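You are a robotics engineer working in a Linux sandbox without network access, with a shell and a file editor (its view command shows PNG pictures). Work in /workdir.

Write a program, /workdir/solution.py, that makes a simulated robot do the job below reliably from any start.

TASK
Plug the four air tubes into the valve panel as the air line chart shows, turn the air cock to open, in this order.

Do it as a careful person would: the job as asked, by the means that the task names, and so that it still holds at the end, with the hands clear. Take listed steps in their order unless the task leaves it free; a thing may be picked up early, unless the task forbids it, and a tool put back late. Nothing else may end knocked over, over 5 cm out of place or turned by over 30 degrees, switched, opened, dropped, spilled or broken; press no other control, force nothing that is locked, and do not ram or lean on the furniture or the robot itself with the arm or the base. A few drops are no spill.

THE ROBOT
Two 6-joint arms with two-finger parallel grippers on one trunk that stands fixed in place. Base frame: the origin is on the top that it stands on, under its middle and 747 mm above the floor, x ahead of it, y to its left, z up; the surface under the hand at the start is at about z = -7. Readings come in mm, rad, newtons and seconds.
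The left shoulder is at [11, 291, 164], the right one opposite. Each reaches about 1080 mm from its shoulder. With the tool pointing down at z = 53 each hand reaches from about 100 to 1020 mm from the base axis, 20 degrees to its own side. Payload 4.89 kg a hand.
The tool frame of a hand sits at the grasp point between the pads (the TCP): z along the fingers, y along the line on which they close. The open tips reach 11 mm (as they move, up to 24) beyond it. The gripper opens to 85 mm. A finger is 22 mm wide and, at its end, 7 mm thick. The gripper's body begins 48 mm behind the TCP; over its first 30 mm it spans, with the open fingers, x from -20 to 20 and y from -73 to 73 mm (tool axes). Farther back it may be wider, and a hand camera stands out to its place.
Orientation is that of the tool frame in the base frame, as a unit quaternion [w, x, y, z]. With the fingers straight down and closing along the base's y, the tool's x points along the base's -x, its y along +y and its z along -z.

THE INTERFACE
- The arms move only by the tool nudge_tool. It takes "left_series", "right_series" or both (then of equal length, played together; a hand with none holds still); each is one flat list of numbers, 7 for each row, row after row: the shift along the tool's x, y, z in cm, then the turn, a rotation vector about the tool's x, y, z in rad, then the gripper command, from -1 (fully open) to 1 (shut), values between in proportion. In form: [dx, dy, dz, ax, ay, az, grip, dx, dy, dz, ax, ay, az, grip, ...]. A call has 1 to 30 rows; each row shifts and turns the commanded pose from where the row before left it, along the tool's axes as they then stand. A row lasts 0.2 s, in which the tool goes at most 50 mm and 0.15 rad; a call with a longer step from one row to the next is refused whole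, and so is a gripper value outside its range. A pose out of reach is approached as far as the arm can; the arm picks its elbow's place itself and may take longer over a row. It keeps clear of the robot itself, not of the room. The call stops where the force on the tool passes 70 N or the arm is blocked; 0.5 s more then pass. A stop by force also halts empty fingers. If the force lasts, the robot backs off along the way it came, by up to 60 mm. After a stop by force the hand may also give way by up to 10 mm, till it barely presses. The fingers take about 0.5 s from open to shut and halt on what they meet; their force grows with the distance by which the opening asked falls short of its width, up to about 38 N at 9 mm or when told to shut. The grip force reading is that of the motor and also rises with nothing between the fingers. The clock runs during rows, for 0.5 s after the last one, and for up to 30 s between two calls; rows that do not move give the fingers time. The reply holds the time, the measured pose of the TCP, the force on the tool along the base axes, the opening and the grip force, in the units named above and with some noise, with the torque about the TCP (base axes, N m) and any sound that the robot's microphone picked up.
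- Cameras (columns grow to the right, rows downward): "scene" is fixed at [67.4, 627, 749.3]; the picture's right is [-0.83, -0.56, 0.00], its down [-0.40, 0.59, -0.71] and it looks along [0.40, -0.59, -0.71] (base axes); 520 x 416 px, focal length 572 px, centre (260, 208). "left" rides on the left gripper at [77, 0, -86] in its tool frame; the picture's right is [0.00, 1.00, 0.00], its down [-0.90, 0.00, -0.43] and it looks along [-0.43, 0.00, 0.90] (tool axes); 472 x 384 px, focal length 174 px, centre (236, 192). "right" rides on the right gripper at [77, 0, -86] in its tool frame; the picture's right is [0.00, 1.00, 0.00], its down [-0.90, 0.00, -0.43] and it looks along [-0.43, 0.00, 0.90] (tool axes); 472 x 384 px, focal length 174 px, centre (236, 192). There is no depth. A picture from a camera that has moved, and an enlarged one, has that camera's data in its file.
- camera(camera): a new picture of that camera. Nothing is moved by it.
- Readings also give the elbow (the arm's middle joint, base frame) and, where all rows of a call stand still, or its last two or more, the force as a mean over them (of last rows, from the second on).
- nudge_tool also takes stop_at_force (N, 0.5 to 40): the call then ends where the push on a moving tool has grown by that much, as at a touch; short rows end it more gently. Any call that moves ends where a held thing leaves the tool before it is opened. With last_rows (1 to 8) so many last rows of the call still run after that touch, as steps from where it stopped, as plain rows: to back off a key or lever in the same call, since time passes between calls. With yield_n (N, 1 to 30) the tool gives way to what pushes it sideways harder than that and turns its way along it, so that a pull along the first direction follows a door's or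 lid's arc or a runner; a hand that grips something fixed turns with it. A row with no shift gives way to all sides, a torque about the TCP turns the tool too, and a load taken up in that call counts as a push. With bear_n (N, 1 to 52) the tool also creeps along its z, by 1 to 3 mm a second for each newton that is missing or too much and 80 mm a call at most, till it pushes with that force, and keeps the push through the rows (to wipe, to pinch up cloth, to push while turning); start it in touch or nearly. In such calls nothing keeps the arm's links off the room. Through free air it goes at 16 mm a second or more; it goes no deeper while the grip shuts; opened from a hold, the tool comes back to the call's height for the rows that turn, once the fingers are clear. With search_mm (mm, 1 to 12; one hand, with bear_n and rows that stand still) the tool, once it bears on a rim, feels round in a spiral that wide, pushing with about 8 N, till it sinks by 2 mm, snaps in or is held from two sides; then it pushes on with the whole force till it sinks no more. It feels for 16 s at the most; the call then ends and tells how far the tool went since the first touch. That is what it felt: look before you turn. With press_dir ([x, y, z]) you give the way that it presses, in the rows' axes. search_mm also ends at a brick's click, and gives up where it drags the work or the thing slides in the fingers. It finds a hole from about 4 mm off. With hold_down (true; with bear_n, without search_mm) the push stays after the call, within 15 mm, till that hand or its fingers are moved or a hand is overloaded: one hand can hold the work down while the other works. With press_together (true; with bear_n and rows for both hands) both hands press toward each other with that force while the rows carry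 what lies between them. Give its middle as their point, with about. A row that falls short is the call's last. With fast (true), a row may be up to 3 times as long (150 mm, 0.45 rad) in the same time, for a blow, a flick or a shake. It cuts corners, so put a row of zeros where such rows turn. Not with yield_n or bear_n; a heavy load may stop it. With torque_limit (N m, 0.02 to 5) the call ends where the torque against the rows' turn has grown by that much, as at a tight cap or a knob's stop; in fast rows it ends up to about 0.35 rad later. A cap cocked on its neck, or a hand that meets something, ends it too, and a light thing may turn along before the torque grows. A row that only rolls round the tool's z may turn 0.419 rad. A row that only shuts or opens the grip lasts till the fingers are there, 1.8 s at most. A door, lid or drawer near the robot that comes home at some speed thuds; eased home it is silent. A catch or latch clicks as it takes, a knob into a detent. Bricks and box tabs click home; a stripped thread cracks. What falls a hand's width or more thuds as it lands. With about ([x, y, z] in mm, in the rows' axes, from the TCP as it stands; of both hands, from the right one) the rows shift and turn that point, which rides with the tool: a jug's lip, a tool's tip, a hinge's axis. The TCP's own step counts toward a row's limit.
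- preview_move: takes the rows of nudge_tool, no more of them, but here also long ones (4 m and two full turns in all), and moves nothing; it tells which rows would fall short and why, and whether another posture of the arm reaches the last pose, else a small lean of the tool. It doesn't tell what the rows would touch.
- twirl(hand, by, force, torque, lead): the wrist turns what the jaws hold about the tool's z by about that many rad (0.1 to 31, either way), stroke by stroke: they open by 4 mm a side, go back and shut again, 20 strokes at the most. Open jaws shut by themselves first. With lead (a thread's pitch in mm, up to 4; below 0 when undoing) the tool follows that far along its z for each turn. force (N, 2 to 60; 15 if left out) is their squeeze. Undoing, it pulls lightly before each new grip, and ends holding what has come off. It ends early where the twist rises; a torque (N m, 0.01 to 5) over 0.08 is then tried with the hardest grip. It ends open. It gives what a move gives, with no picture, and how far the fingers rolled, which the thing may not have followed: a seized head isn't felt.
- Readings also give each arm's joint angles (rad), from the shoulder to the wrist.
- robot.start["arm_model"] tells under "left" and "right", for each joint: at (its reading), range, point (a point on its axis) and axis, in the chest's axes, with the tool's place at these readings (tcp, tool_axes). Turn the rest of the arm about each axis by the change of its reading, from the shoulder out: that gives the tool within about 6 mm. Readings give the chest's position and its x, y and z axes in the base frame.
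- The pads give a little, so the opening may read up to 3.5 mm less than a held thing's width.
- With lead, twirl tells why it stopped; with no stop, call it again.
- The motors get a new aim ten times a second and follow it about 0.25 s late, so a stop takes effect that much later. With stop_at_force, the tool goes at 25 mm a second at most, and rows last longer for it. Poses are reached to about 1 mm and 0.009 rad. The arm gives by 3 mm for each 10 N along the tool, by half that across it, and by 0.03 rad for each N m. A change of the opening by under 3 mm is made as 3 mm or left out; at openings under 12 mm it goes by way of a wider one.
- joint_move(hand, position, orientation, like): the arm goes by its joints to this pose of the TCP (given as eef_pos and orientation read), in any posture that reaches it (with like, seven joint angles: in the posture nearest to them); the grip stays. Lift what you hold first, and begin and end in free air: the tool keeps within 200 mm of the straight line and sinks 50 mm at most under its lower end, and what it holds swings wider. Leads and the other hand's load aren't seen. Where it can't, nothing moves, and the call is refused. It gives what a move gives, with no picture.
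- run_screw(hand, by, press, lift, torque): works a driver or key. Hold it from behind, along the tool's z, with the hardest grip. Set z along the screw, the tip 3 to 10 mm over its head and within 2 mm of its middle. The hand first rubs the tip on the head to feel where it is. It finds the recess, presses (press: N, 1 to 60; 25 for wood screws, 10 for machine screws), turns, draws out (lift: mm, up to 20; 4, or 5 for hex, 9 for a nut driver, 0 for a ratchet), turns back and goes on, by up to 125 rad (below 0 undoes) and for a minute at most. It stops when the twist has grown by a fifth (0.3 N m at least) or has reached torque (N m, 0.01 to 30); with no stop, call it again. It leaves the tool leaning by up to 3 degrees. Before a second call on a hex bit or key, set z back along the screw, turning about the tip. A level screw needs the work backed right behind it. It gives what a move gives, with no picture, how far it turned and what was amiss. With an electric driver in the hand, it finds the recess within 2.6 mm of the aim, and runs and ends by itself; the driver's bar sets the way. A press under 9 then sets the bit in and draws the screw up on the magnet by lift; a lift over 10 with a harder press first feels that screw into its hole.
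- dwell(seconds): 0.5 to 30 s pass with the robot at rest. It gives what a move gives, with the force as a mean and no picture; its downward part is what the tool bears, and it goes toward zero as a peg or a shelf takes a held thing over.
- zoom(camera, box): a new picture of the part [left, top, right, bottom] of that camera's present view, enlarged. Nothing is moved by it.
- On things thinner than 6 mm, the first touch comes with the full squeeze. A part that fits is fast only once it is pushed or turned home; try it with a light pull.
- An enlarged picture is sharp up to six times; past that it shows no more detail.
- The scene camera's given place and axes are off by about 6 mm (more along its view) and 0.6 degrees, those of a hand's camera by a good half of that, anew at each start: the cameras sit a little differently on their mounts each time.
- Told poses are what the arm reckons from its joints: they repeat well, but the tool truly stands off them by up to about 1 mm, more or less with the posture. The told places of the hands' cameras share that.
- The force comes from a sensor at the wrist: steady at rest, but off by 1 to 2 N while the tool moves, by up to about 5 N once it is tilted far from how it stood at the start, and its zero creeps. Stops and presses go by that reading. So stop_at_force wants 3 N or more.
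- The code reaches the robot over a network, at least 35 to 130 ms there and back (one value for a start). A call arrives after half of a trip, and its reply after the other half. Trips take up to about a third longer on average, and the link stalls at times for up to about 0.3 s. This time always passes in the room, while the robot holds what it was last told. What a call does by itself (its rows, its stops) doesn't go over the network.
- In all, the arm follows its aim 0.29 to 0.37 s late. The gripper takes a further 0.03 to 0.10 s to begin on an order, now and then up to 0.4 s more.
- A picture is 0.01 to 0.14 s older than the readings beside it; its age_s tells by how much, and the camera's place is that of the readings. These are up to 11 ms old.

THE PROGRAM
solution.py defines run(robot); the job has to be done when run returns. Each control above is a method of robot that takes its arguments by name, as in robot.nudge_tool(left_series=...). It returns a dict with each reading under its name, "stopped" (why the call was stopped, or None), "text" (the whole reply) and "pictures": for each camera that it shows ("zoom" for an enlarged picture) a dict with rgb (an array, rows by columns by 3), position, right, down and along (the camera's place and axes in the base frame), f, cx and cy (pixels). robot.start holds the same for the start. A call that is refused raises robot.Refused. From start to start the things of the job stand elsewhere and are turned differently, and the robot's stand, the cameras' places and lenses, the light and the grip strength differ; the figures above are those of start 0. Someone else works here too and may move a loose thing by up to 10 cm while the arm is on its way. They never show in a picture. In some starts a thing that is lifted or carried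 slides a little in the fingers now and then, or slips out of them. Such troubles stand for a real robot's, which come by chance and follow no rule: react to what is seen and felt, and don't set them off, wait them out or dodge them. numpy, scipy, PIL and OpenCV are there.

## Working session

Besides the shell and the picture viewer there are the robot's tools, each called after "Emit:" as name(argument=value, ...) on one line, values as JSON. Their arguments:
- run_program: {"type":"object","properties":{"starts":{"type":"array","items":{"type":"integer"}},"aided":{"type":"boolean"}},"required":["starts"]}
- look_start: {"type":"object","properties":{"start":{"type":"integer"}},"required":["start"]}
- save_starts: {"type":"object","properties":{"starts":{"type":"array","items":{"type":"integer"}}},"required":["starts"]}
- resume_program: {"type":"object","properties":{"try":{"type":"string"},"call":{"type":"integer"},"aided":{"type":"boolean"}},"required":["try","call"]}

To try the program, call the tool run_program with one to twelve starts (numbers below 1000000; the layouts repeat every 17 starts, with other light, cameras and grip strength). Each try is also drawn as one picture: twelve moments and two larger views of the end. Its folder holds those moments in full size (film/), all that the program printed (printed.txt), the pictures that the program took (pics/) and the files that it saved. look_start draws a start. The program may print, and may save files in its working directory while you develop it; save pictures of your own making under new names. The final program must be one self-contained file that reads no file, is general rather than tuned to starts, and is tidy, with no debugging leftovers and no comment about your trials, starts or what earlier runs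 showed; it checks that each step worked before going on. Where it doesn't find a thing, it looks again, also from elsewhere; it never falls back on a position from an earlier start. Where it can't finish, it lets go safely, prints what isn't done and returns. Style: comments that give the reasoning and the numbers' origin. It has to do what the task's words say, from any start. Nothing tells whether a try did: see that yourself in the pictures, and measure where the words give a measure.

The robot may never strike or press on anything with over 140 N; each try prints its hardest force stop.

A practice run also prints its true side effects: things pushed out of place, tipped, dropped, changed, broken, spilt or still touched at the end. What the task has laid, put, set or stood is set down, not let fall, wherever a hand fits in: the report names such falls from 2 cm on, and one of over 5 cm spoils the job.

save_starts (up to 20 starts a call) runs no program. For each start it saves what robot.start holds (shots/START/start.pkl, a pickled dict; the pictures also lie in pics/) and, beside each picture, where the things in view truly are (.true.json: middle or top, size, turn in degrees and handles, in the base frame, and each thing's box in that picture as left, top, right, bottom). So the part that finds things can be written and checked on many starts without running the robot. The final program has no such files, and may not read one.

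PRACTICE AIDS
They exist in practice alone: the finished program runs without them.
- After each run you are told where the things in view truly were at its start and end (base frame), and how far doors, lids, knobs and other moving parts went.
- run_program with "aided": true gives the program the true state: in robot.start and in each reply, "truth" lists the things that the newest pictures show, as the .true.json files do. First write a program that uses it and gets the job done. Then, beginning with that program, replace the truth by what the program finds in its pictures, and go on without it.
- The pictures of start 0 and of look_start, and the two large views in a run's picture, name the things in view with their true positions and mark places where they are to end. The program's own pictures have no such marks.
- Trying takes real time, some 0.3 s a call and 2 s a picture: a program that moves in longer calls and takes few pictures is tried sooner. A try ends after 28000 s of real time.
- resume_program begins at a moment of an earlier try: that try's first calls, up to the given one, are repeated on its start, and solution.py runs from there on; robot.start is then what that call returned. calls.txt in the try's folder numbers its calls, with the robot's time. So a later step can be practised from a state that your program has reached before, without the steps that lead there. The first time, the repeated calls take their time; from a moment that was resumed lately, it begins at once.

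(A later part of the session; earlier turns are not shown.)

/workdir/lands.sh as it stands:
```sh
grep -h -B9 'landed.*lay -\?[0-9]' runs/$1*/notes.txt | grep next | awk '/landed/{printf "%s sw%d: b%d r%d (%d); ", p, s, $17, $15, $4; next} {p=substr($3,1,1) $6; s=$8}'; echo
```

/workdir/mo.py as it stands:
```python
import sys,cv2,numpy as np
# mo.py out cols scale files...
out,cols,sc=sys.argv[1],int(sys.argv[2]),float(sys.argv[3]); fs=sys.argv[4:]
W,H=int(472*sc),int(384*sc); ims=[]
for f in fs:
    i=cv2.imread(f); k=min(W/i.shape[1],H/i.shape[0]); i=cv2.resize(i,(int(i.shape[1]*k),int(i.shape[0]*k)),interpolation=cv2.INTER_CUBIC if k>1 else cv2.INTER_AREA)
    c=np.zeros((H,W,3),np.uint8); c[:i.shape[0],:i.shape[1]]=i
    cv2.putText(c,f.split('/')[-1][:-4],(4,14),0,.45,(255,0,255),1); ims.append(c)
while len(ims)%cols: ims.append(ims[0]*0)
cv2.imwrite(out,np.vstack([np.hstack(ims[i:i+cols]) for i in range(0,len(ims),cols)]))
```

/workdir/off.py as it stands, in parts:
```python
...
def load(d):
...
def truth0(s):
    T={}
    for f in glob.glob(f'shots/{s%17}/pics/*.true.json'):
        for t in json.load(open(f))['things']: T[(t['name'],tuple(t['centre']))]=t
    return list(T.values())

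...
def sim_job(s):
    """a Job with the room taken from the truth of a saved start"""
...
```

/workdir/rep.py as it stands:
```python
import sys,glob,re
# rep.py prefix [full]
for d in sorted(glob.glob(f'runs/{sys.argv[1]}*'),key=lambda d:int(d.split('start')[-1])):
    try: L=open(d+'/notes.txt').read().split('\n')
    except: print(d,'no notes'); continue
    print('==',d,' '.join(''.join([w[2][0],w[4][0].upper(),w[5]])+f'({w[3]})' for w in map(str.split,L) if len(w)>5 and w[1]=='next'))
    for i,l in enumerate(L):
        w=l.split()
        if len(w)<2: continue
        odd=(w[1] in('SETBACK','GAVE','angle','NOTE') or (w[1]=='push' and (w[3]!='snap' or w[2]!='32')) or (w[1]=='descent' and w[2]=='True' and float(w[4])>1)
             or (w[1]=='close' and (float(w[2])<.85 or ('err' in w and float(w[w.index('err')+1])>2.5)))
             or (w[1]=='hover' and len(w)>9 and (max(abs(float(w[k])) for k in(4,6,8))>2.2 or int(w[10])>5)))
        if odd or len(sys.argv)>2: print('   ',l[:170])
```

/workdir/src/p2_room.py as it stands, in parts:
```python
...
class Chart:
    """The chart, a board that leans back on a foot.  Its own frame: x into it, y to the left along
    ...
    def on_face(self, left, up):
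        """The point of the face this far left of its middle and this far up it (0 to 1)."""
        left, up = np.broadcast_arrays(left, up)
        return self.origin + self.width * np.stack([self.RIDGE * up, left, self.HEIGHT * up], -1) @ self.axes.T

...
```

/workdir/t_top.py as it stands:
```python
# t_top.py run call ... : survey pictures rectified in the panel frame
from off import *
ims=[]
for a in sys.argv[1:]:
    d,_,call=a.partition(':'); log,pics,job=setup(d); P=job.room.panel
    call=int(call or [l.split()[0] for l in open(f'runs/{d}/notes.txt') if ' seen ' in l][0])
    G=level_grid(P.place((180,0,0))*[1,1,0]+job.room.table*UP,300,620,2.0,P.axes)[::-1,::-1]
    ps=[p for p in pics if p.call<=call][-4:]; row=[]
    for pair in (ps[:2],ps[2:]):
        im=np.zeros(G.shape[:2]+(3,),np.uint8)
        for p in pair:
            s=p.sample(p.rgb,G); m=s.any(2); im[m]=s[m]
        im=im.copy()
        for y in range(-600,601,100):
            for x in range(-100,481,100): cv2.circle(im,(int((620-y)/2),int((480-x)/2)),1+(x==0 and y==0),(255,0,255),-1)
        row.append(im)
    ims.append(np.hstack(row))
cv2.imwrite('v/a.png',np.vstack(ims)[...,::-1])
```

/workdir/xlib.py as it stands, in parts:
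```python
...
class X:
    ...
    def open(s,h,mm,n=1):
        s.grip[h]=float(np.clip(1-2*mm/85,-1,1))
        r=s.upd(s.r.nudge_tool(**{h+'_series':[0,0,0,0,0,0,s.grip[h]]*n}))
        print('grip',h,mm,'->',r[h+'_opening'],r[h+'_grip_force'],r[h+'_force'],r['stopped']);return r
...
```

Emit:
run_program(starts=[18,6,9,11,14,16], aided=true)

```text
start 18: the program ran to its end; ended at 452 s after 295 calls; force stops 0; side effects: none; picture: runs/024_start18/film.png
truly, at the start (base frame, mm): blue air tube middle [383.0, -87.0, 2.0]; blue air plug middle [372.0, 114.0, 5.0], turned -174.0 degrees; blue air plug middle [371.0, -288.0, 5.0], turned -6.0 degrees; yellow air tube middle [339.0, -10.0, 2.0]; yellow air plug middle [357.0, 190.0, 5.0], turned -1.0 degrees; yellow air plug middle [298.0, -204.0, 5.0], turned 176.0 degrees; red air tube middle [397.0, -65.0, 4.0]; red air plug middle [463.0, 126.0, 5.0], turned -20.0 degrees; red air plug middle [327.0, -254.0, 5.0], turned 159.0 degrees; green air tube middle [550.0, 16.0, 2.0]; green air plug middle [569.0, 214.0, 5.0], turned -177.0 degrees; green air plug middle [485.0, -174.0, 5.0], turned -26.0 degrees; air cock middle [201.0, -233.0, 44.0], turned to 0.0 degrees (shut 0.0, open 90.0); air line chart middle [641.0, -72.0, 132.0], turned -105.0 degrees
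truly, at the end (base frame, mm): blue air tube middle [264.0, 26.0, 154.0]; blue air plug middle [232.0, -69.0, 58.0], turned 102.0 degrees; blue air plug middle [258.0, 100.0, 58.0], turned -51.0 degrees; yellow air tube middle [272.0, 157.0, 158.0]; yellow air plug middle [300.0, 232.0, 58.0], turned 123.0 degrees; yellow air plug middle [250.0, 65.0, 58.0], turned -55.0 degrees; red air tube middle [250.0, -42.0, 152.0]; red air plug middle [216.0, -141.0, 58.0], turned 145.0 degrees; red air plug middle [242.0, 31.0, 58.0], turned -76.0 degrees; green air tube middle [270.0, 82.0, 158.0]; green air plug middle [283.0, 160.0, 58.0], turned 115.0 degrees; green air plug middle [235.0, -4.0, 58.0], turned -112.0 degrees; air cock middle [223.0, -268.0, 44.0], turned to 90.0 degrees (shut 0.0, open 90.0)
truly, parts that move: air cock turns from 0 (shut) to 90 (open) degrees: 0 at the start, 0 to 90 on the way, 90 at the end
real time 628 cpu 50

start 6: the program ran to its end; ended at 466 s after 300 calls; force stops 0; side effects: none; picture: runs/024_start6/film.png
truly, at the start (base frame, mm): blue air tube middle [250.0, 28.0, -5.0]; blue air plug middle [247.0, 230.0, -2.0], turned -3.0 degrees; blue air plug middle [279.0, -170.0, -2.0], turned -162.0 degrees; yellow air tube middle [366.0, -60.0, -2.0]; yellow air plug middle [297.0, 129.0, -2.0], turned -137.0 degrees; yellow air plug middle [408.0, -257.0, -2.0], turned 7.0 degrees; red air tube middle [353.0, 22.0, -5.0]; red air plug middle [374.0, 223.0, -2.0], turned 172.0 degrees; red air plug middle [344.0, -180.0, -2.0], turned -1.0 degrees; green air tube middle [398.0, 96.0, -5.0]; green air plug middle [382.0, 297.0, -2.0], turned 112.0 degrees; green air plug middle [413.0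, -106.0, -2.0], turned 140.0 degrees; air cock middle [202.0, -228.0, 37.0], turned to 0.0 degrees (shut 0.0, open 90.0); air line chart middle [588.0, 31.0, 121.0], turned -86.0 degrees
truly, at the end (base frame, mm): blue air tube middle [195.0, 36.0, 146.0]; blue air plug middle [188.0, -64.0, 51.0], turned 112.0 degrees; blue air plug middle [169.0, 104.0, 51.0], turned -40.0 degrees; yellow air tube middle [167.0, 160.0, 151.0]; yellow air plug middle [170.0, 69.0, 51.0], turned 138.0 degrees; yellow air plug middle [174.0, 241.0, 51.0], turned -10.0 degrees; red air tube middle [182.0, -45.0, 151.0]; red air plug middle [192.0, -137.0, 51.0], turned 127.0 degrees; red air plug middle [172.0, 34.0, 51.0], turned -7.0 degrees; green air tube middle [167.0, 90.0, 151.0]; green air plug middle [174.0, 0.0, 51.0], turned 116.0 degrees; green air plug middle [178.0, 168.0, 51.0], turned -35.0 degrees; air cock middle [232.0, -256.0, 37.0], turned to 90.0 degrees (shut 0.0, open 90.0)
truly, parts that move: air cock turns from 0 (shut) to 90 (open) degrees: 0 at the start, 0 to 90 on the way, 90 at the end
real time 623 cpu 45

start 9: the program ran to its end; ended at 551 s after 349 calls; force stops 0; side effects: none; picture: runs/024_start9/film.png
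truly, at the start (base frame, mm): blue air tube middle [393.0, -70.0, -4.0]; blue air plug middle [327.0, 102.0, -2.0], turned -121.0 degrees; blue air plug middle [387.0, -264.0, -2.0], turned -24.0 degrees; yellow air tube middle [336.0, 40.0, -5.0]; yellow air plug middle [334.0, 242.0, -3.0], turned -173.0 degrees; yellow air plug middle [315.0, -161.0, -3.0], turned -6.0 degrees; red air tube middle [377.0, 149.0, -5.0]; red air plug middle [310.0, 338.0, -3.0], turned -154.0 degrees; red air plug middle [411.0, -50.0, -3.0], turned 5.0 degrees; green air tube middle [424.0, 55.0, -5.0]; green air plug middle [424.0, 256.0, -3.0], turned -9.0 degrees; green air plug middle [468.0, -140.0, -3.0], turned -160.0 degrees; air cock middle [264.0, -253.0, 37.0], turned to 0.0 degrees (shut 0.0, open 90.0); air line chart middle [575.0, 117.0, 125.0], turned -76.0 degrees
truly, at the end (base frame, mm): blue air tube middle [166.0, 18.0, 116.0]; blue air plug middle [181.0, 81.0, 52.0], turned 148.0 degrees; blue air plug middle [225.0, -87.0, 52.0], turned 88.0 degrees; yellow air tube middle [182.0, 140.0, 152.0]; yellow air plug middle [188.0, 46.0, 52.0], turned 154.0 degrees; yellow air plug middle [166.0, 222.0, 52.0], turned -13.0 degrees; red air tube middle [225.0, -88.0, 150.0]; red air plug middle [240.0, -161.0, 52.0], turned -150.0 degrees; red air plug middle [195.0, 10.0, 52.0], turned 54.0 degrees; green air tube middle [194.0, 72.0, 152.0]; green air plug middle [201.0, -25.0, 52.0], turned 143.0 degrees; green air plug middle [180.0, 148.0, 52.0], turned -41.0 degrees; air cock middle [299.0, -277.0, 37.0], turned to 90.0 degrees (shut 0.0, open 90.0)
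truly, parts that move: air cock turns from 0 (shut) to 90 (open) degrees: 0 at the start, 0 to 90 on the way, 90 at the end
real time 739 cpu 49

start 11: the program ran to its end; ended at 501 s after 320 calls; force stops 0; side effects: none; picture: runs/024_start11/film.png
truly, at the start (base frame, mm): blue air tube middle [186.0, 109.0, 4.0]; blue air plug middle [65.0, 271.0, 7.0], turned 37.0 degrees; blue air plug middle [302.0, -57.0, 7.0], turned -147.0 degrees; yellow air tube middle [326.0, -7.0, 6.0]; yellow air plug middle [254.0, 179.0, 7.0], turned 8.0 degrees; yellow air plug middle [440.0, -171.0, 7.0], turned -137.0 degrees; red air tube middle [264.0, 82.0, 4.0]; red air plug middle [138.0, 240.0, 7.0], turned 127.0 degrees; red air plug middle [405.0, -62.0, 7.0], turned 151.0 degrees; green air tube middle [251.0, 147.0, 5.0]; green air plug middle [142.0, 317.0, 7.0], turned -144.0 degrees; green air plug middle [339.0, -34.0, 7.0], turned 1.0 degrees; air cock middle [275.0, -239.0, 46.0], turned to 0.0 degrees (shut 0.0, open 90.0); air line chart middle [444.0, 224.0, 141.0], turned -59.0 degrees
truly, at the end (base frame, mm): blue air tube middle [144.0, -39.0, 157.0]; blue air plug middle [81.0, 43.0, 61.0], turned -105.0 degrees; blue air plug middle [181.0, -98.0, 61.0], turned 70.0 degrees; yellow air tube middle [66.0, 101.0, 160.0]; yellow air plug middle [18.0, 168.0, 61.0], turned 123.0 degrees; yellow air plug middle [100.0, 12.0, 61.0], turned 27.0 degrees; red air tube middle [176.0, -81.0, 160.0]; red air plug middle [119.0, -18.0, 61.0], turned 178.0 degrees; red air plug middle [220.0, -162.0, 61.0], turned -6.0 degrees; green air tube middle [111.0, 11.0, 151.0]; green air plug middle [137.0, -49.0, 61.0], turned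 -120.0 degrees; green air plug middle [57.0, 105.0, 61.0], turned 88.0 degrees; air cock middle [315.0, -249.0, 46.0], turned to 90.0 degrees (shut 0.0, open 90.0)
truly, parts that move: air cock turns from 0 (shut) to 90 (open) degrees: 0 at the start, 0 to 90 on the way, 90 at the end
real time 715 cpu 59

start 14: the program ran to its end; ended at 521 s after 331 calls; force stops 0; side effects: none; picture: runs/024_start14/film.png
truly, at the start (base frame, mm): blue air tube middle [353.0, -80.0, -5.0]; blue air plug middle [378.0, 120.0, -2.0], turned 177.0 degrees; blue air plug middle [308.0, -277.0, -2.0], turned -14.0 degrees; yellow air tube middle [397.0, -125.0, -2.0]; yellow air plug middle [445.0, 59.0, -2.0], turned -37.0 degrees; yellow air plug middle [431.0, -302.0, 0.0], turned -108.0 degrees; red air tube middle [452.0, 86.0, 2.0]; red air plug middle [509.0, 277.0, -2.0], turned 173.0 degrees; red air plug middle [423.0, -111.0, -2.0], turned -18.0 degrees; green air tube middle [430.0, -30.0, -4.0]; green air plug middle [460.0, 167.0, -2.0], turned -179.0 degrees; green air plug middle [362.0, -219.0, -2.0], turned -44.0 degrees; air cock middle [198.0, -243.0, 37.0], turned to 0.0 degrees (shut 0.0, open 90.0); air line chart middle [624.0, -27.0, 130.0], turned -99.0 degrees
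truly, at the end (base frame, mm): blue air tube middle [223.0, 19.0, 151.0]; blue air plug middle [215.0, -77.0, 51.0], turned 96.0 degrees; blue air plug middle [226.0, 93.0, 51.0], turned -36.0 degrees; yellow air tube middle [239.0, 136.0, 146.0]; yellow air plug middle [256.0, 228.0, 51.0], turned 162.0 degrees; yellow air plug middle [221.0, 58.0, 51.0], turned -67.0 degrees; red air tube middle [224.0, -92.0, 133.0]; red air plug middle [205.0, -150.0, 51.0], turned -160.0 degrees; red air plug middle [216.0, 23.0, 52.0], turned -15.0 degrees; green air tube middle [238.0, 85.0, 149.0]; green air plug middle [246.0, 155.0, 51.0], turned 128.0 degrees; green air plug middle [212.0, -12.0, 51.0], turned -48.0 degrees; air cock middle [223.0, -276.0, 37.0], turned to 90.0 degrees (shut 0.0, open 90.0)
truly, parts that move: air cock turns from 0 (shut) to 90 (open) degrees: 0 at the start, 0 to 90 on the way, 90 at the end
real time 699 cpu 48

start 16: the program ran to its end; ended at 531 s after 325 calls; force stops 0; side effects: none; picture: runs/024_start16/film.png
truly, at the start (base frame, mm): blue air tube middle [313.0, 110.0, 7.0]; blue air plug middle [316.0, 310.0, 5.0], turned -57.0 degrees; blue air plug middle [350.0, -86.0, 5.0], turned -123.0 degrees; yellow air tube middle [399.0, -57.0, 2.0]; yellow air plug middle [429.0, 141.0, 4.0], turned 175.0 degrees; yellow air plug middle [348.0, -252.0, 4.0], turned -17.0 degrees; red air tube middle [327.0, -11.0, 2.0]; red air plug middle [319.0, 190.0, 4.0], turned -178.0 degrees; red air plug middle [337.0, -213.0, 4.0], turned 3.0 degrees; green air tube middle [482.0, 51.0, 2.0]; green air plug middle [484.0, 252.0, 4.0], turned 138.0 degrees; green air plug middle [486.0, -151.0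, 4.0], turned 158.0 degrees; air cock middle [265.0, -198.0, 42.0], turned to 0.0 degrees (shut 0.0, open 90.0); air line chart middle [642.0, 57.0, 121.0], turned -86.0 degrees
truly, at the end (base frame, mm): blue air tube middle [259.0, 58.0, 154.0]; blue air plug middle [257.0, -37.0, 56.0], turned 130.0 degrees; blue air plug middle [243.0, 128.0, 56.0], turned -40.0 degrees; yellow air tube middle [245.0, 184.0, 156.0]; yellow air plug middle [244.0, 93.0, 56.0], turned 140.0 degrees; yellow air plug middle [253.0, 262.0, 56.0], turned -18.0 degrees; red air tube middle [269.0, -38.0, 151.0]; red air plug middle [258.0, -108.0, 56.0], turned -144.0 degrees; red air plug middle [245.0, 60.0, 56.0], turned 50.0 degrees; green air tube middle [245.0, 115.0, 156.0]; green air plug middle [245.0, 26.0, 56.0], turned 131.0 degrees; green air plug middle [254.0, 190.0, 56.0], turned -39.0 degrees; air cock middle [294.0, -226.0, 42.0], turned to 90.0 degrees (shut 0.0, open 90.0)
truly, parts that move: air cock turns from 0 (shut) to 90 (open) degrees: 0 at the start, 0 to 90 on the way, 90 at the end
real time 708 cpu 60
```

```bash
cd /workdir && python rep.py 024; sh lands.sh 024
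```

```text
== runs/024_start6 gRB(-1) gR4(-1) yR2(-1) yRA(0) rRD(-3) rL3(0) bR1(-8) bRC(0)
    163 hover true-model away -0.0 side -0.0 up -2.5 tilt 1 nose.away 0
    293 NOTE turn [-10.6   9.2   3.1]  None [79.3]
    294 NOTE turn [-0.3  0.7  0.1] stopped in row 7 (right hand): the force None [90.0]
    298 angle 90.0
== runs/024_start9 bLC(-2) bL1(0) rLD(-3) rR~(-28) rL3(-6) gRB(-3) gR4(-1) yR2(-3) yRA(-1)
    108 hover true-model away 2.8 side -0.5 up -0.6 tilt 4 nose.away -3
    109 push 32 None [-1.2, 0.3, -8.5] 11.3 -0.9 -1.1 : it sank and bears again, or is held from
    110 push 52 snap [1.2, 0.2, -4.5] 15.9 0.4 -0.6 : it sank and bears again, or is held from
    151 SETBACK no loose plug was found where a hand can take it
    159 SETBACK no loose plug was found where a hand can take it
    332 NOTE unseen D
    342 NOTE turn [-26.4  18.    8.2]  None [74.6]
    343 NOTE turn [ 0.6 -0.8 -0.2] stopped in row 8 (right hand): the force None [90.0]
    347 angle 89.5
== runs/024_start11 bRC(-3) bL1(0) gL4(-9) gLB(-1) yR2(-16) yLA(-8) rRD(-1) rL3(0)
    206 SETBACK no loose plug was found where a hand can take it
    210 SETBACK no loose plug was found where a hand can take it
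    301 NOTE unseen B
    313 NOTE turn [-13.2   2.    1. ]  None [73.4]
    314 NOTE turn [-1.6 -1.2 -0.1] stopped in row 8 (right hand): the force None [90.0]
    318 angle 89.5
== runs/024_start14 bR1(-1) bLC(0) rLD(-3) rL~(-26) rL3(-15) gRB(0) gL4(0) yR2(0) yRA(0)
    137 hover true-model away -1.1 side 0.3 up -0.0 tilt 6 nose.away 5
    157 descent True False 3.7
    177 close 0.99 [-0.2 -0.4  0. ] [0.16 0.  ] err 2.6 dz 1.6 ang 3
    180 descent True False 3.7
    324 NOTE turn [-18.1  30.1  12.4]  None [73.1]
    325 NOTE turn [-1.5 -0.2  2.3] stopped in row 8 (right hand): the force None [90.0]
    329 angle 89.75
== runs/024_start16 gRB(0) gL4(0) yR2(-1) yRA(0) bR1(-3) bRC(0) rL~(-24) rLD(-1) rL3(-10)
    185 descent True True 2.2
    318 NOTE turn [-24.   25.7   9. ]  None [73.6]
    319 NOTE turn [-1.5  0.4 -0.1] stopped in row 8 (right hand): the force None [90.0]
    323 angle 89.5
== runs/024_start18 yR2(0) yRA(0) gRB(-1) gR4(0) rR3(-3) rRD(-1) bR1(0) bLC(0)
    288 NOTE turn [-16.5  26.5  10.8]  None [70.9]
    289 NOTE turn [-2.   2.4  1.1] stopped in row 8 (right hand): the force None [90.0]
    293 angle 89.75
bC sw45: b-56 r300 (0); g4 sw35: b-65 r310 (-1); g4 sw35: b45 r296 (-8); rD sw35: b52 r297 (0); b1 sw-35: b58 r303 (0); rD sw35: b-62 r245 (-26); gB sw-35: b58 r303 (0); y2 sw-35: b68 r283 (0); gB sw-35: b59 r298 (0); y2 sw-35: b63 r305 (0); b1 sw-35: b54 r288 (0); rD sw35: b-58 r293 (-10); y2 sw-35: b52 r314 (0); gB sw-35: b45 r310 (0); r3 sw-35: b50 r291 (-1); b1 sw-35: b63 r308 (0); gB sw-35: b59 r301 (-1); y2 sw-35: b60 r303 (0); rD sw-45: b53 r304 (0); b1 sw-35: b48 r298 (0); bC sw35: b-50 r232 (0); bC sw35: b-85 r306 (-28); gB sw-45: b54 r299 (-1); y2 sw-35: b60 r301 (-1); 
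```

Emit:
run_program(starts=[3,12], aided=true)

```text
start 3: the program ran to its end; ended at 529 s after 433 calls; force stops 1, the hardest at 77 N; side effects: none; picture: runs/025_start3/film.png
truly, at the start (base frame, mm): blue air tube middle [286.0, 105.0, 0.0]; blue air plug middle [234.0, 298.0, 3.0], turned 4.0 degrees; blue air plug middle [359.0, -83.0, 3.0], turned -157.0 degrees; yellow air tube middle [442.0, 30.0, 0.0]; yellow air plug middle [362.0, 215.0, 3.0], turned -156.0 degrees; yellow air plug middle [516.0, -158.0, 3.0], turned 28.0 degrees; red air tube middle [342.0, 69.0, 0.0]; red air plug middle [294.0, 266.0, 3.0], turned -167.0 degrees; red air plug middle [391.0, -126.0, 3.0], turned 14.0 degrees; green air tube middle [539.0, -1.0, 4.0]; green air plug middle [435.0, 151.0, 3.0], turned -130.0 degrees; green air plug middle [696.0, -99.0, 4.0], turned 23.0 degrees; air cock middle [279.0, -207.0, 42.0], turned to 0.0 degrees (shut 0.0, open 90.0); air line chart middle [599.0, 180.0, 140.0], turned -77.0 degrees
truly, at the end (base frame, mm): blue air tube middle [243.0, 22.0, 142.0]; blue air plug middle [187.0, 114.0, 56.0], turned -89.0 degrees; blue air plug middle [236.0, -47.0, 56.0], turned 41.0 degrees; yellow air tube middle [437.0, 20.0, 0.0]; yellow air plug middle [319.0, 181.0, 3.0], turned -137.0 degrees; yellow air plug middle [517.0, -164.0, 3.0], turned 22.0 degrees; red air tube middle [251.0, -48.0, 147.0]; red air plug middle [203.0, 46.0, 56.0], turned -156.0 degrees; red air plug middle [252.0, -118.0, 56.0], turned 59.0 degrees; green air tube middle [510.0, 68.0, 170.0]; green air plug middle [490.0, 151.0, 169.0], turned -126.0 degrees; air cock middle [279.0, -207.0, 42.0], turned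 to 0.0 degrees (shut 0.0, open 90.0); air line chart middle [500.0, 272.0, 78.0], turned -61.0 degrees
truly, parts that move: air cock turns from 0 (shut) to 90 (open) degrees: 0 at the start, 0 to 0 on the way, 0 at the end
Stopped: the air line chart was not found. Not done: no tube is in port A, B, 2, 4; the air cock is not open.
real time 628 cpu 47

start 12: the program ran to its end; ended at 383 s after 367 calls; force stops 2, the hardest at 95 N; side effects: none; picture: runs/025_start12/film.png
truly, at the start (base frame, mm): blue air tube middle [272.0, 190.0, -4.0]; blue air plug middle [256.0, 389.0, -1.0], turned -5.0 degrees; blue air plug middle [332.0, 1.0, -1.0], turned -146.0 degrees; yellow air tube middle [456.0, 67.0, -4.0]; yellow air plug middle [338.0, 227.0, -1.0], turned -122.0 degrees; yellow air plug middle [562.0, -102.0, -1.0], turned 25.0 degrees; red air tube middle [385.0, 172.0, -1.0]; red air plug middle [367.0, 372.0, -1.0], turned 7.0 degrees; red air plug middle [392.0, -29.0, -1.0], turned 179.0 degrees; green air tube middle [497.0, 64.0, -1.0]; green air plug middle [402.0, 236.0, -1.0], turned -161.0 degrees; green air plug middle [618.0, -89.0, 0.0], turned -70.0 degrees; air cock middle [276.0, -156.0, 36.0], turned to 0.0 degrees (shut 0.0, open 90.0); air line chart middle [583.0, 226.0, 127.0], turned -81.0 degrees
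truly, at the end (base frame, mm): blue air tube middle [272.0, 190.0, -4.0]; blue air plug middle [256.0, 389.0, -1.0], turned -5.0 degrees; blue air plug middle [332.0, 1.0, -1.0], turned -146.0 degrees; yellow air tube middle [375.0, 37.0, -4.0]; yellow air plug middle [332.0, 230.0, -1.0], turned -153.0 degrees; yellow air plug middle [439.0, -152.0, -1.0], turned 17.0 degrees; red air tube middle [259.0, -3.0, 138.0]; red air plug middle [208.0, 90.0, 50.0], turned -123.0 degrees; red air plug middle [253.0, -70.0, 50.0], turned 28.0 degrees; green air tube middle [406.0, 29.0, 127.0]; green air plug middle [292.0, 14.0, 42.0], turned -152.0 degrees; green air plug middle [500.0, 15.0, 39.0], turned 123.0 degrees; air cock middle [276.0, -156.0, 36.0], turned to 0.0 degrees (shut 0.0, open 90.0)
truly, parts that move: air cock turns from 0 (shut) to 90 (open) degrees: 0 at the start, 0 to 0 on the way, 0 at the end
Stopped: the air line chart was not found. Not done: no tube is in port A, B, 1, 2, 4, C; the air cock is not open.
real time 417 cpu 39
```

```bash
cd /workdir && rm -rf src_v3 && cp -r src src_v3 && python rep.py 025; python t_top.py 025_start3 025_start12
```

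```text
== runs/025_start3 rLD(-1) rL3(0) bLC(-2) bR1(0) gRB(-3)
    103 descent True False 2.1
    200 hover true-model away 0.6 side -0.0 up 0.1 tilt 30 nose.away 31
    201 push 32 None [2.1, -2.5, -18.1] 21.6 2.7 1.0 ): it sank and bears again, or is held fro
    201 SETBACK the green plug did not click into port B
    219 NOTE chart not in place
    239 SETBACK the air line chart was not found
    247 NOTE chart not in place
    267 SETBACK the air line chart was not found
    275 NOTE chart not in place
    295 SETBACK the air line chart was not found
    303 NOTE chart not in place
    323 SETBACK the air line chart was not found
    331 NOTE chart not in place
    351 SETBACK the air line chart was not found
    359 NOTE chart not in place
    379 SETBACK the air line chart was not found
    383 NOTE chart not in place
    403 SETBACK the air line chart was not found
    411 NOTE chart not in place
    431 SETBACK the air line chart was not found
== runs/025_start12 rLD(-2) rL3(0) gL4(-3)
    68 close 1.0 [-2.7  0.7 -0.5] [0. 0.] err 2.7 dz -0.9 ang 1
    136 SETBACK the left hand did not arrive: stopped in row 8 (left hand): the force on the tool passed its limit at 88 N (the readings are from after the stop); the command
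    153 NOTE chart not in place
    173 SETBACK the air line chart was not found
    181 NOTE chart not in place
    201 SETBACK the air line chart was not found
    209 NOTE chart not in place
    229 SETBACK the air line chart was not found
    233 NOTE chart not in place
    253 SETBACK the air line chart was not found
    261 NOTE chart not in place
    281 SETBACK the air line chart was not found
    289 NOTE chart not in place
    309 SETBACK the air line chart was not found
    317 NOTE chart not in place
    337 SETBACK the air line chart was not found
    345 NOTE chart not in place
    365 SETBACK the air line chart was not found
```

View /workdir/v/a.png

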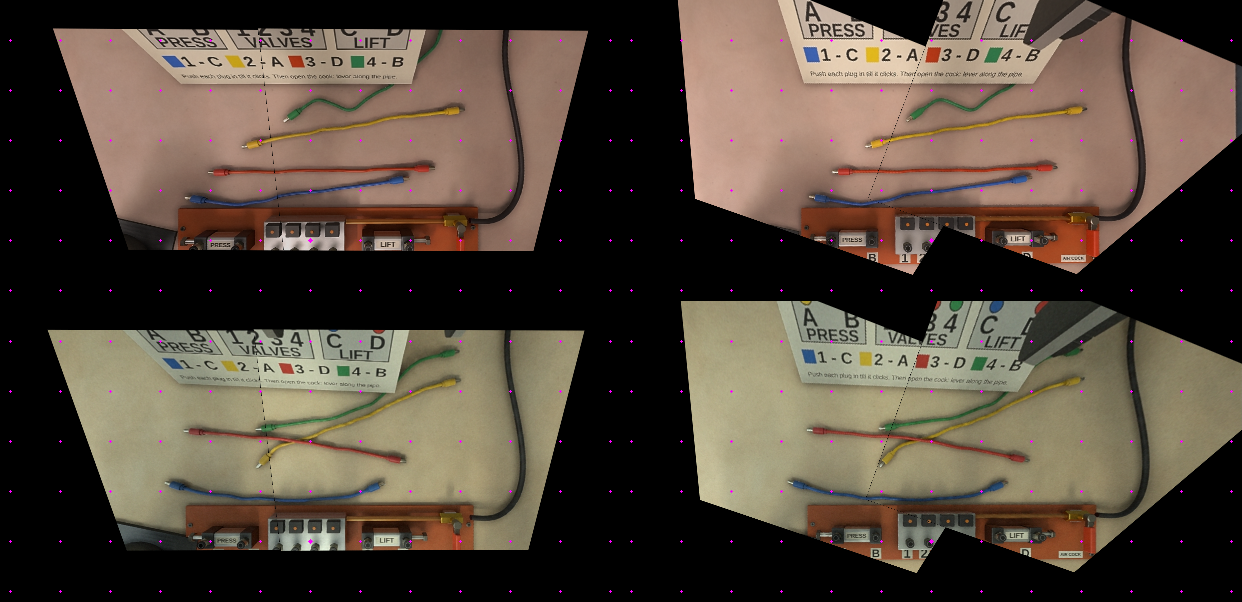

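```bash
cd /workdir && ls runs | tr '\n' ' '; cat src/x_pull.py; cat src/p4_chart.py; for r in 015 016 017 018 019; do ls runs/${r}*/pics 2>/dev/null | grep png | tr '\n' ' '; echo; done; python -c "
from off import *
for s in (3,12):
  for t in truth0(s):
    if 'chart' in t['name'] or t['name']=='green air tube': print(t)
"
```

```text
014_start0 015_start0 016_start0 016_start12 017_start12 017_start3 018_start12 019_start12 020_start1 020_start11 020_start16 020_start6 021_start10 021_start13 021_start15 021_start7 022_start0 022_start13 022_start2 022_start4 022_start5 022_start8 023_start1 023_start14 023_start16 023_start9 024_start11 024_start14 024_start16 024_start18 024_start6 024_start9 025_start12 025_start3 def run(robot):
    job=resumed(robot); L,R=job.hands; table=-7.5
    far=max(tplugs('green'),key=lambda p:p.centre[0])
    Rg=attitude(bearing(far.nose)+180); at=far.centre-30*far.nose; at[2]=table+1+24
    g=Pose(at,Rg); R.gap=24; R.reach(shifted(g,200*UP),shifted(g,15*UP)); R.move(g,step=3,stop_at_force=5); R.set_gap(0); print('grip',R.opening)
    corner=np.array([520.,1,at[2]+4]); way=level(9-90+3); n=np.linalg.norm((at-corner)[:2])
    R.reach(shifted(R.pose,4*UP),Pose(corner+n*way,attitude(99)),step=15); p0=R.pose.p
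    for f in (20,28,34,34,40,40,46,46,52,52):
        r=R.send(STILL*3,bear_n=f,press_dir=(way@R.pose.R).tolist()); d=(R.pose.p-p0)@way
        print(f,r['time_s'],round(d,1),r['right_force'],R.opening,r['stopped'],r.get('heard'),[t['centre'] for t in r['truth'] if t['name'] in('green air plug','air line chart')])
        if d>70 or R.opening<2: break
    robot.camera(camera='scene')
    R.set_gap(24); R.move(shifted(R.pose,200*UP)); R.gap=85; R.move(Pose(corner+[0,-40,150],attitude(0))); R.snap(corner,100)
    L.set_gap(34); L.move(shifted(L.pose,60*level(99)))


# --------------------------------------------------------------------------- reading the chart

# Hue and its tolerance, and the saturation at which a pixel counts half.  The table's own colour
# is warm, with a saturation of up to 0.4: red and yellow must exceed that, blue and green need not.
COLOURS = {"blue": (218, 24, 0.3), "yellow": (43, 17, 0.57), "red": (2, 18, 0.53), "green": (134, 30, 0.27)}


def colour_maps(picture):
    """For each of the tubes' colours, how clearly each pixel has it (0 to 1)."""
    hue, saturation, value = hue_and_saturation(picture.rgb)
    lit = ramp(value, 0.07, 0.13)
    return {colour: (lit * ramp(np.abs(wrap(hue - middle)), within + 4, within - 4)
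                     * ramp(saturation, pale - 0.07, pale + 0.07)).astype(np.float32)
            for colour, (middle, within, pale) in COLOURS.items()}


def peaks(image, least, size):
    """Indices of the local maxima that reach `least`, the highest first."""
    found = np.argwhere((image >= least) & (image == ndimage.maximum_filter(image, size)))
    return found[np.argsort(-image[tuple(found.T)])]


def read_chart(picture, room):
    """The chart and its wiring, {colour: (port, port)}, or None.

    It draws the ports as a row of eight dots in the panel's own order, each in the colour of
    its tube.  Any two dots are tried as the row's ends, which fixes the card's place and size."""
    names = list(Panel.PORTS)
    along, up = np.array([0.403, 0.247, 0.111, 0.037, -0.037, -0.111, -0.247, -0.403]), 0.449
    size = 4.0 * picture.f / 420   # a quarter of a dot, in pixels
    free, maps = picture.unhidden(), colour_maps(picture)
    dots = [cv2.GaussianBlur(m * free, (0, 0), size) - cv2.GaussianBlur(m * free, (0, 0), 3 * size)
            for m in maps.values()]
    pixels = peaks(np.max(dots, 0), 0.25, int(4 * size) | 1)[:60, ::-1]
    dots = np.stack([ndimage.maximum_filter(d, 3) for d in dots], -1)
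    feet, height = picture.on_level(pixels, room.table), picture.at[2] - room.table
    best = (0.25, None)
    for i, j in itertools.permutations(range(len(pixels)), 2):
        span = np.linalg.norm(feet[i] - feet[j])
        width = span / (2 * along[0] + up * Chart.HEIGHT * span / height)
        yaw = bearing(feet[i] - feet[j]) - 90
        if not 330 < width < 520 or abs(wrap(yaw - room.panel.yaw)) > 50:
            continue
        middle = picture.on_level(pixels[[i, j]], room.table + up * Chart.HEIGHT * width).mean(0)
        chart = Chart(middle - up * width * (Chart.RIDGE * level(yaw) + Chart.HEIGHT * UP), yaw, width)
        seen = picture.sample(dots, chart.on_face(along, up))
        wiring = {colour: tuple(n for n, s in zip(names, seen) if s.argmax() == k)
                  for k, colour in enumerate(COLOURS)}
        # Each tube joins a valve (a digit) to a cylinder (a letter).
        if seen.max(1).min() > best[0] and all(sorted(map(str.isdigit, w)) == [False, True] for w in wiring.values()):
            best = (seen.max(1).min(), (chart, wiring))
            legend = chart.on_face(*np.meshgrid(np.linspace(-0.48, 0.48, 100), np.linspace(0.08, 0.3, 16)))
            chart.marks = {colour: legend[ndimage.binary_erosion(picture.sample(m, legend) > 0.5)]
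                           for colour, m in maps.items()}
    return best[1]


def chart_in_place(chart, pictures):
    """Whether the patches of its legend, or all but one, still show where they were."""
    seen = [[len(chart.marks[colour]) and picture.sample(m, chart.marks[colour]).mean()
             for colour, m in colour_maps(picture).items()] for picture in pictures]
    return np.sum(np.max(seen, 0) > 0.4) >= len(COLOURS) - 1
000_left.png 000_right.png 000_scene.png 
000_left.png 000_right.png 000_scene.png 001_right.png 009_left.png 013_zoom.png 016_zoom.png 020_zoom.png 024_zoom.png 027_zoom.png 030_zoom.png 036_zoom.png 040_zoom.png 043_zoom.png 047_zoom.png 050_zoom.png 054_zoom.png 055_zoom.png 058_zoom.png 059_zoom.png 066_zoom.png 069_zoom.png 078_scene.png 081_scene.png 084_scene.png 087_scene.png 090_scene.png 093_scene.png 096_scene.png 099_scene.png 102_scene.png 105_scene.png 109_scene.png 113_scene.png 117_scene.png 000_left.png 000_right.png 000_scene.png 001_right.png 009_left.png 013_zoom.png 016_zoom.png 020_zoom.png 024_zoom.png 027_zoom.png 030_zoom.png 037_zoom.png 041_zoom.png 044_zoom.png 048_zoom.png 051_zoom.png 055_zoom.png 056_zoom.png 059_zoom.png 060_zoom.png 069_zoom.png 110_scene.png 111_right.png 115_right.png 116_left.png 
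000_left.png 000_right.png 000_scene.png 001_right.png 009_left.png 013_zoom.png 016_zoom.png 020_zoom.png 024_zoom.png 027_zoom.png 030_zoom.png 036_zoom.png 040_zoom.png 043_zoom.png 047_zoom.png 050_zoom.png 056_zoom.png 105_scene.png 106_right.png 111_zoom.png 114_left.png 000_left.png 000_right.png 000_scene.png 001_right.png 010_left.png 013_zoom.png 017_zoom.png 020_zoom.png 024_zoom.png 027_zoom.png 030_zoom.png 037_zoom.png 041_zoom.png 044_zoom.png 048_zoom.png 051_zoom.png 
095_scene.png 
063_left.png 064_right.png 087_scene.png 092_zoom.png 
{'name': 'green air tube', 'centre': [539.0, -1.0, 4.0], 'corners': [[450.0, 138.0, 3.0], [450.0, 138.0, 3.0], [676.0, -98.0, 6.0], [676.0, -98.0, 6.0]], 'top_z': 10.0, 'box': [145, 107, 211, 149]}
{'name': 'air line chart', 'centre': [599.0, 180.0, 140.0], 'size': [453.0, 208.0, 286.0], 'yaw': -77.0, 'tilt': 0, 'foot_top_z': [-4.0, 283.0], 'box': [90, 106, 422, 297]}
{'name': 'green air tube', 'centre': [497.0, 64.0, -1.0], 'corners': [[409.0, 218.0, -1.0], [409.0, 218.0, -1.0], [609.0, -72.0, 2.0], [609.0, -72.0, 2.0]], 'top_z': 7.0, 'box': [70, 40, 145, 101]}
{'name': 'air line chart', 'centre': [583.0, 226.0, 127.0], 'size': [424.0, 194.0, 268.0], 'yaw': -81.0, 'tilt': 0, 'foot_top_z': [-8.0, 261.0], 'box': [0, 68, 271, 217]}
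```

View /workdir/runs/025_start3/film.png

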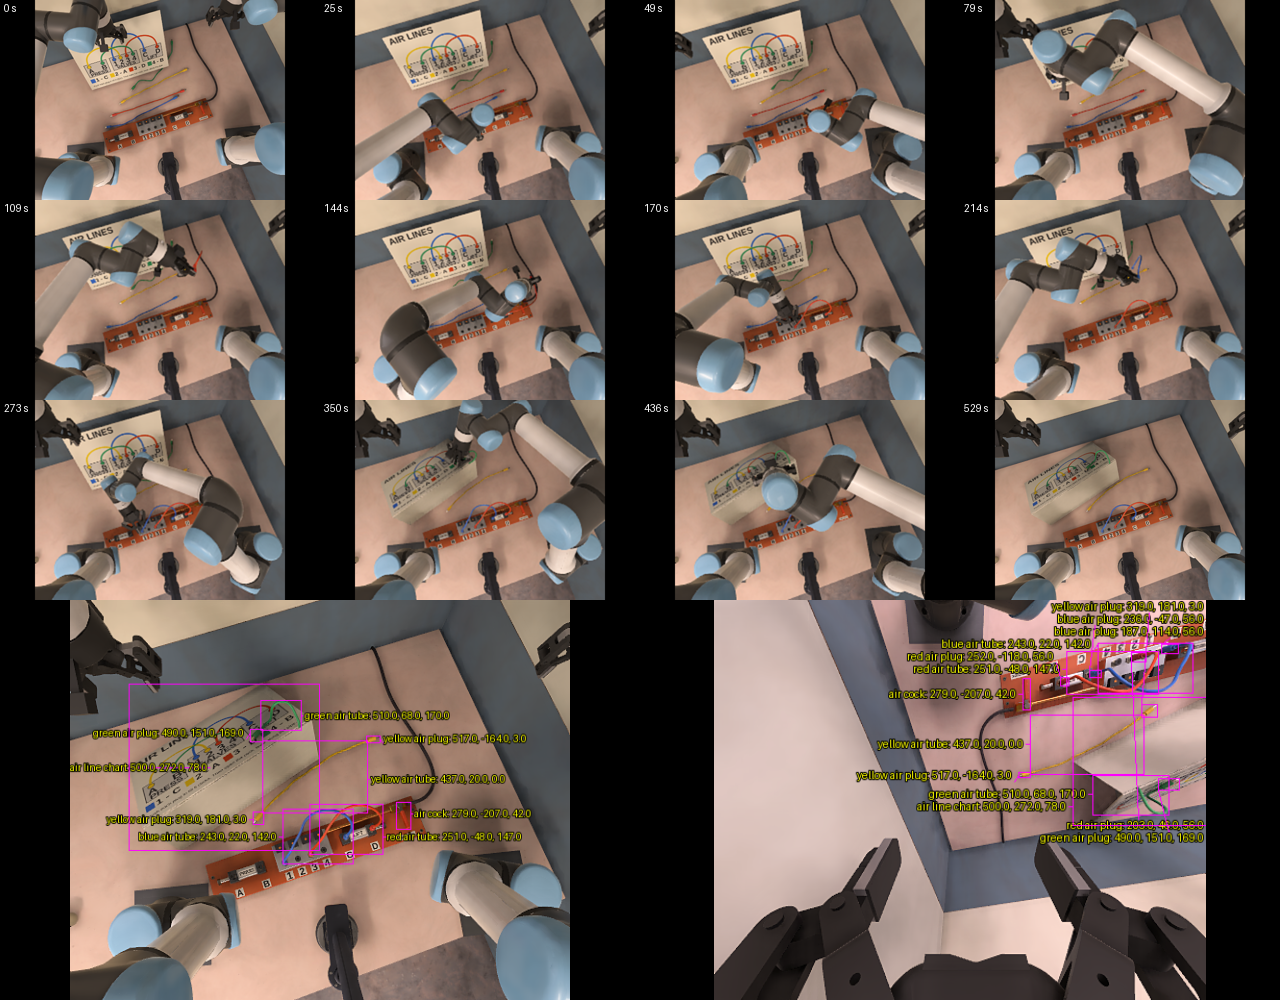

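```bash
cd /workdir && cat > t_corner.py <<'E'
from off import *
for d in sorted(glob.glob('runs/02[1-5]_*')):
    s=int(d.split('start')[-1]); r=pickle.load(open(d+'/room.pkl','rb')); C=Chart([0,0,0],0,1); C.__dict__.update(r['chart'])
    T=sim_job(s%17)[0].room.chart
    print(d[-7:],((C.on_face(-.5,0)-T.on_face(-.5,0))@T.axes).round(1),((C.on_face(.5,0)-T.on_face(.5,0))@T.axes).round(1)[:2],end=' ;' if s%2 else '\n')
E
python t_corner.py; python mo.py v/a.png 3 0.9 runs/019_start12/pics/092_zoom.png runs/017_start12/pics/111_zoom.png runs/017_start12/pics/056_zoom.png; grep -n "seen\|next" runs/025_start{3,12}/notes.txt | cut -c1-60
```

```text
start10 [3.  0.4 1.5] [ 1.  -3.1]
start13 [-2.2  0.   0.4] [-0.2  3.6] ;start15 [-0.1  4.6  1.4] [2.1 1.4] ;_start7 [-0.7  1.3  1.6] [0.4 0.7] ;_start0 [-0.9 -0.5  1.3] [-1.9 -0.2]
start13 [-1.4  0.3  0.5] [-0.1  3.2] ;_start2 [ 3.2 -1.4  0.8] [ 0.9 -2.2]
_start4 [2.8 2.1 1.4] [1.9 0.5]
_start5 [ 3.4 -0.8  1.2] [ 1.9 -3. ] ;_start8 [1.5 0.8 1. ] [ 4.6 -1.8]
_start1 [-0.3 -0.   0.7] [3.7 1.2] ;start14 [4.4 1.9 1.5] [ 5.2 -1.6]
start16 [ 1.3 -0.9  0.6] [ 1.5 -1.3]
_start9 [ 1.7 -1.5  0.7] [-3.8 -1.1] ;start11 [-0.4  1.8  1. ] [3.2 2.3] ;start14 [4.1 2.1 1.6] [ 4.3 -0.3]
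start16 [0.7 0.4 0.8] [ 0.5 -1.3]
start18 [1.4 0.1 1.2] [ 1.2 -2.2]
_start6 [ 2.3 -2.4  1.9] [1.8 1.2]
_start9 [ 2.3 -0.5  0.8] [-2.5 -1.9] ;start12 [ 4.1 -0.7  1.2] [0.8 2.3]
_start3 [-1.6  2.7  1.6] [1.2 2.1] ;runs/025_start3/notes.txt:11:60 seen [('b', 84, 219, 0), ('b
runs/025_start3/notes.txt:12:60 next red -1 left D swing 35.
runs/025_start3/notes.txt:17:95 seen [('r', 164, -408, 15)]
runs/025_start3/notes.txt:18:95 next red 0 left 3 swing 15.0
runs/025_start3/notes.txt:23:121 seen [('b', 85, 220, -1), (
runs/025_start3/notes.txt:24:121 next blue -2 left C swing 3
runs/025_start3/notes.txt:29:153 seen [('b', 150, -387, 14)]
runs/025_start3/notes.txt:30:153 next blue 0 right 1 swing 1
runs/025_start3/notes.txt:35:180 seen [('y', 258, -281, 5), 
runs/025_start3/notes.txt:36:180 next green -3 right B swing
runs/025_start12/notes.txt:11:60 seen [('b', 107, -131, 2), 
runs/025_start12/notes.txt:12:60 next red -2 left D swing 25
runs/025_start12/notes.txt:17:94 seen [('r', 164, -422, 20)]
runs/025_start12/notes.txt:18:94 next red 0 left 3 swing 15.
runs/025_start12/notes.txt:23:119 seen [('b', 105, -131, 3),
runs/025_start12/notes.txt:24:119 next green -3 left 4 swing
```

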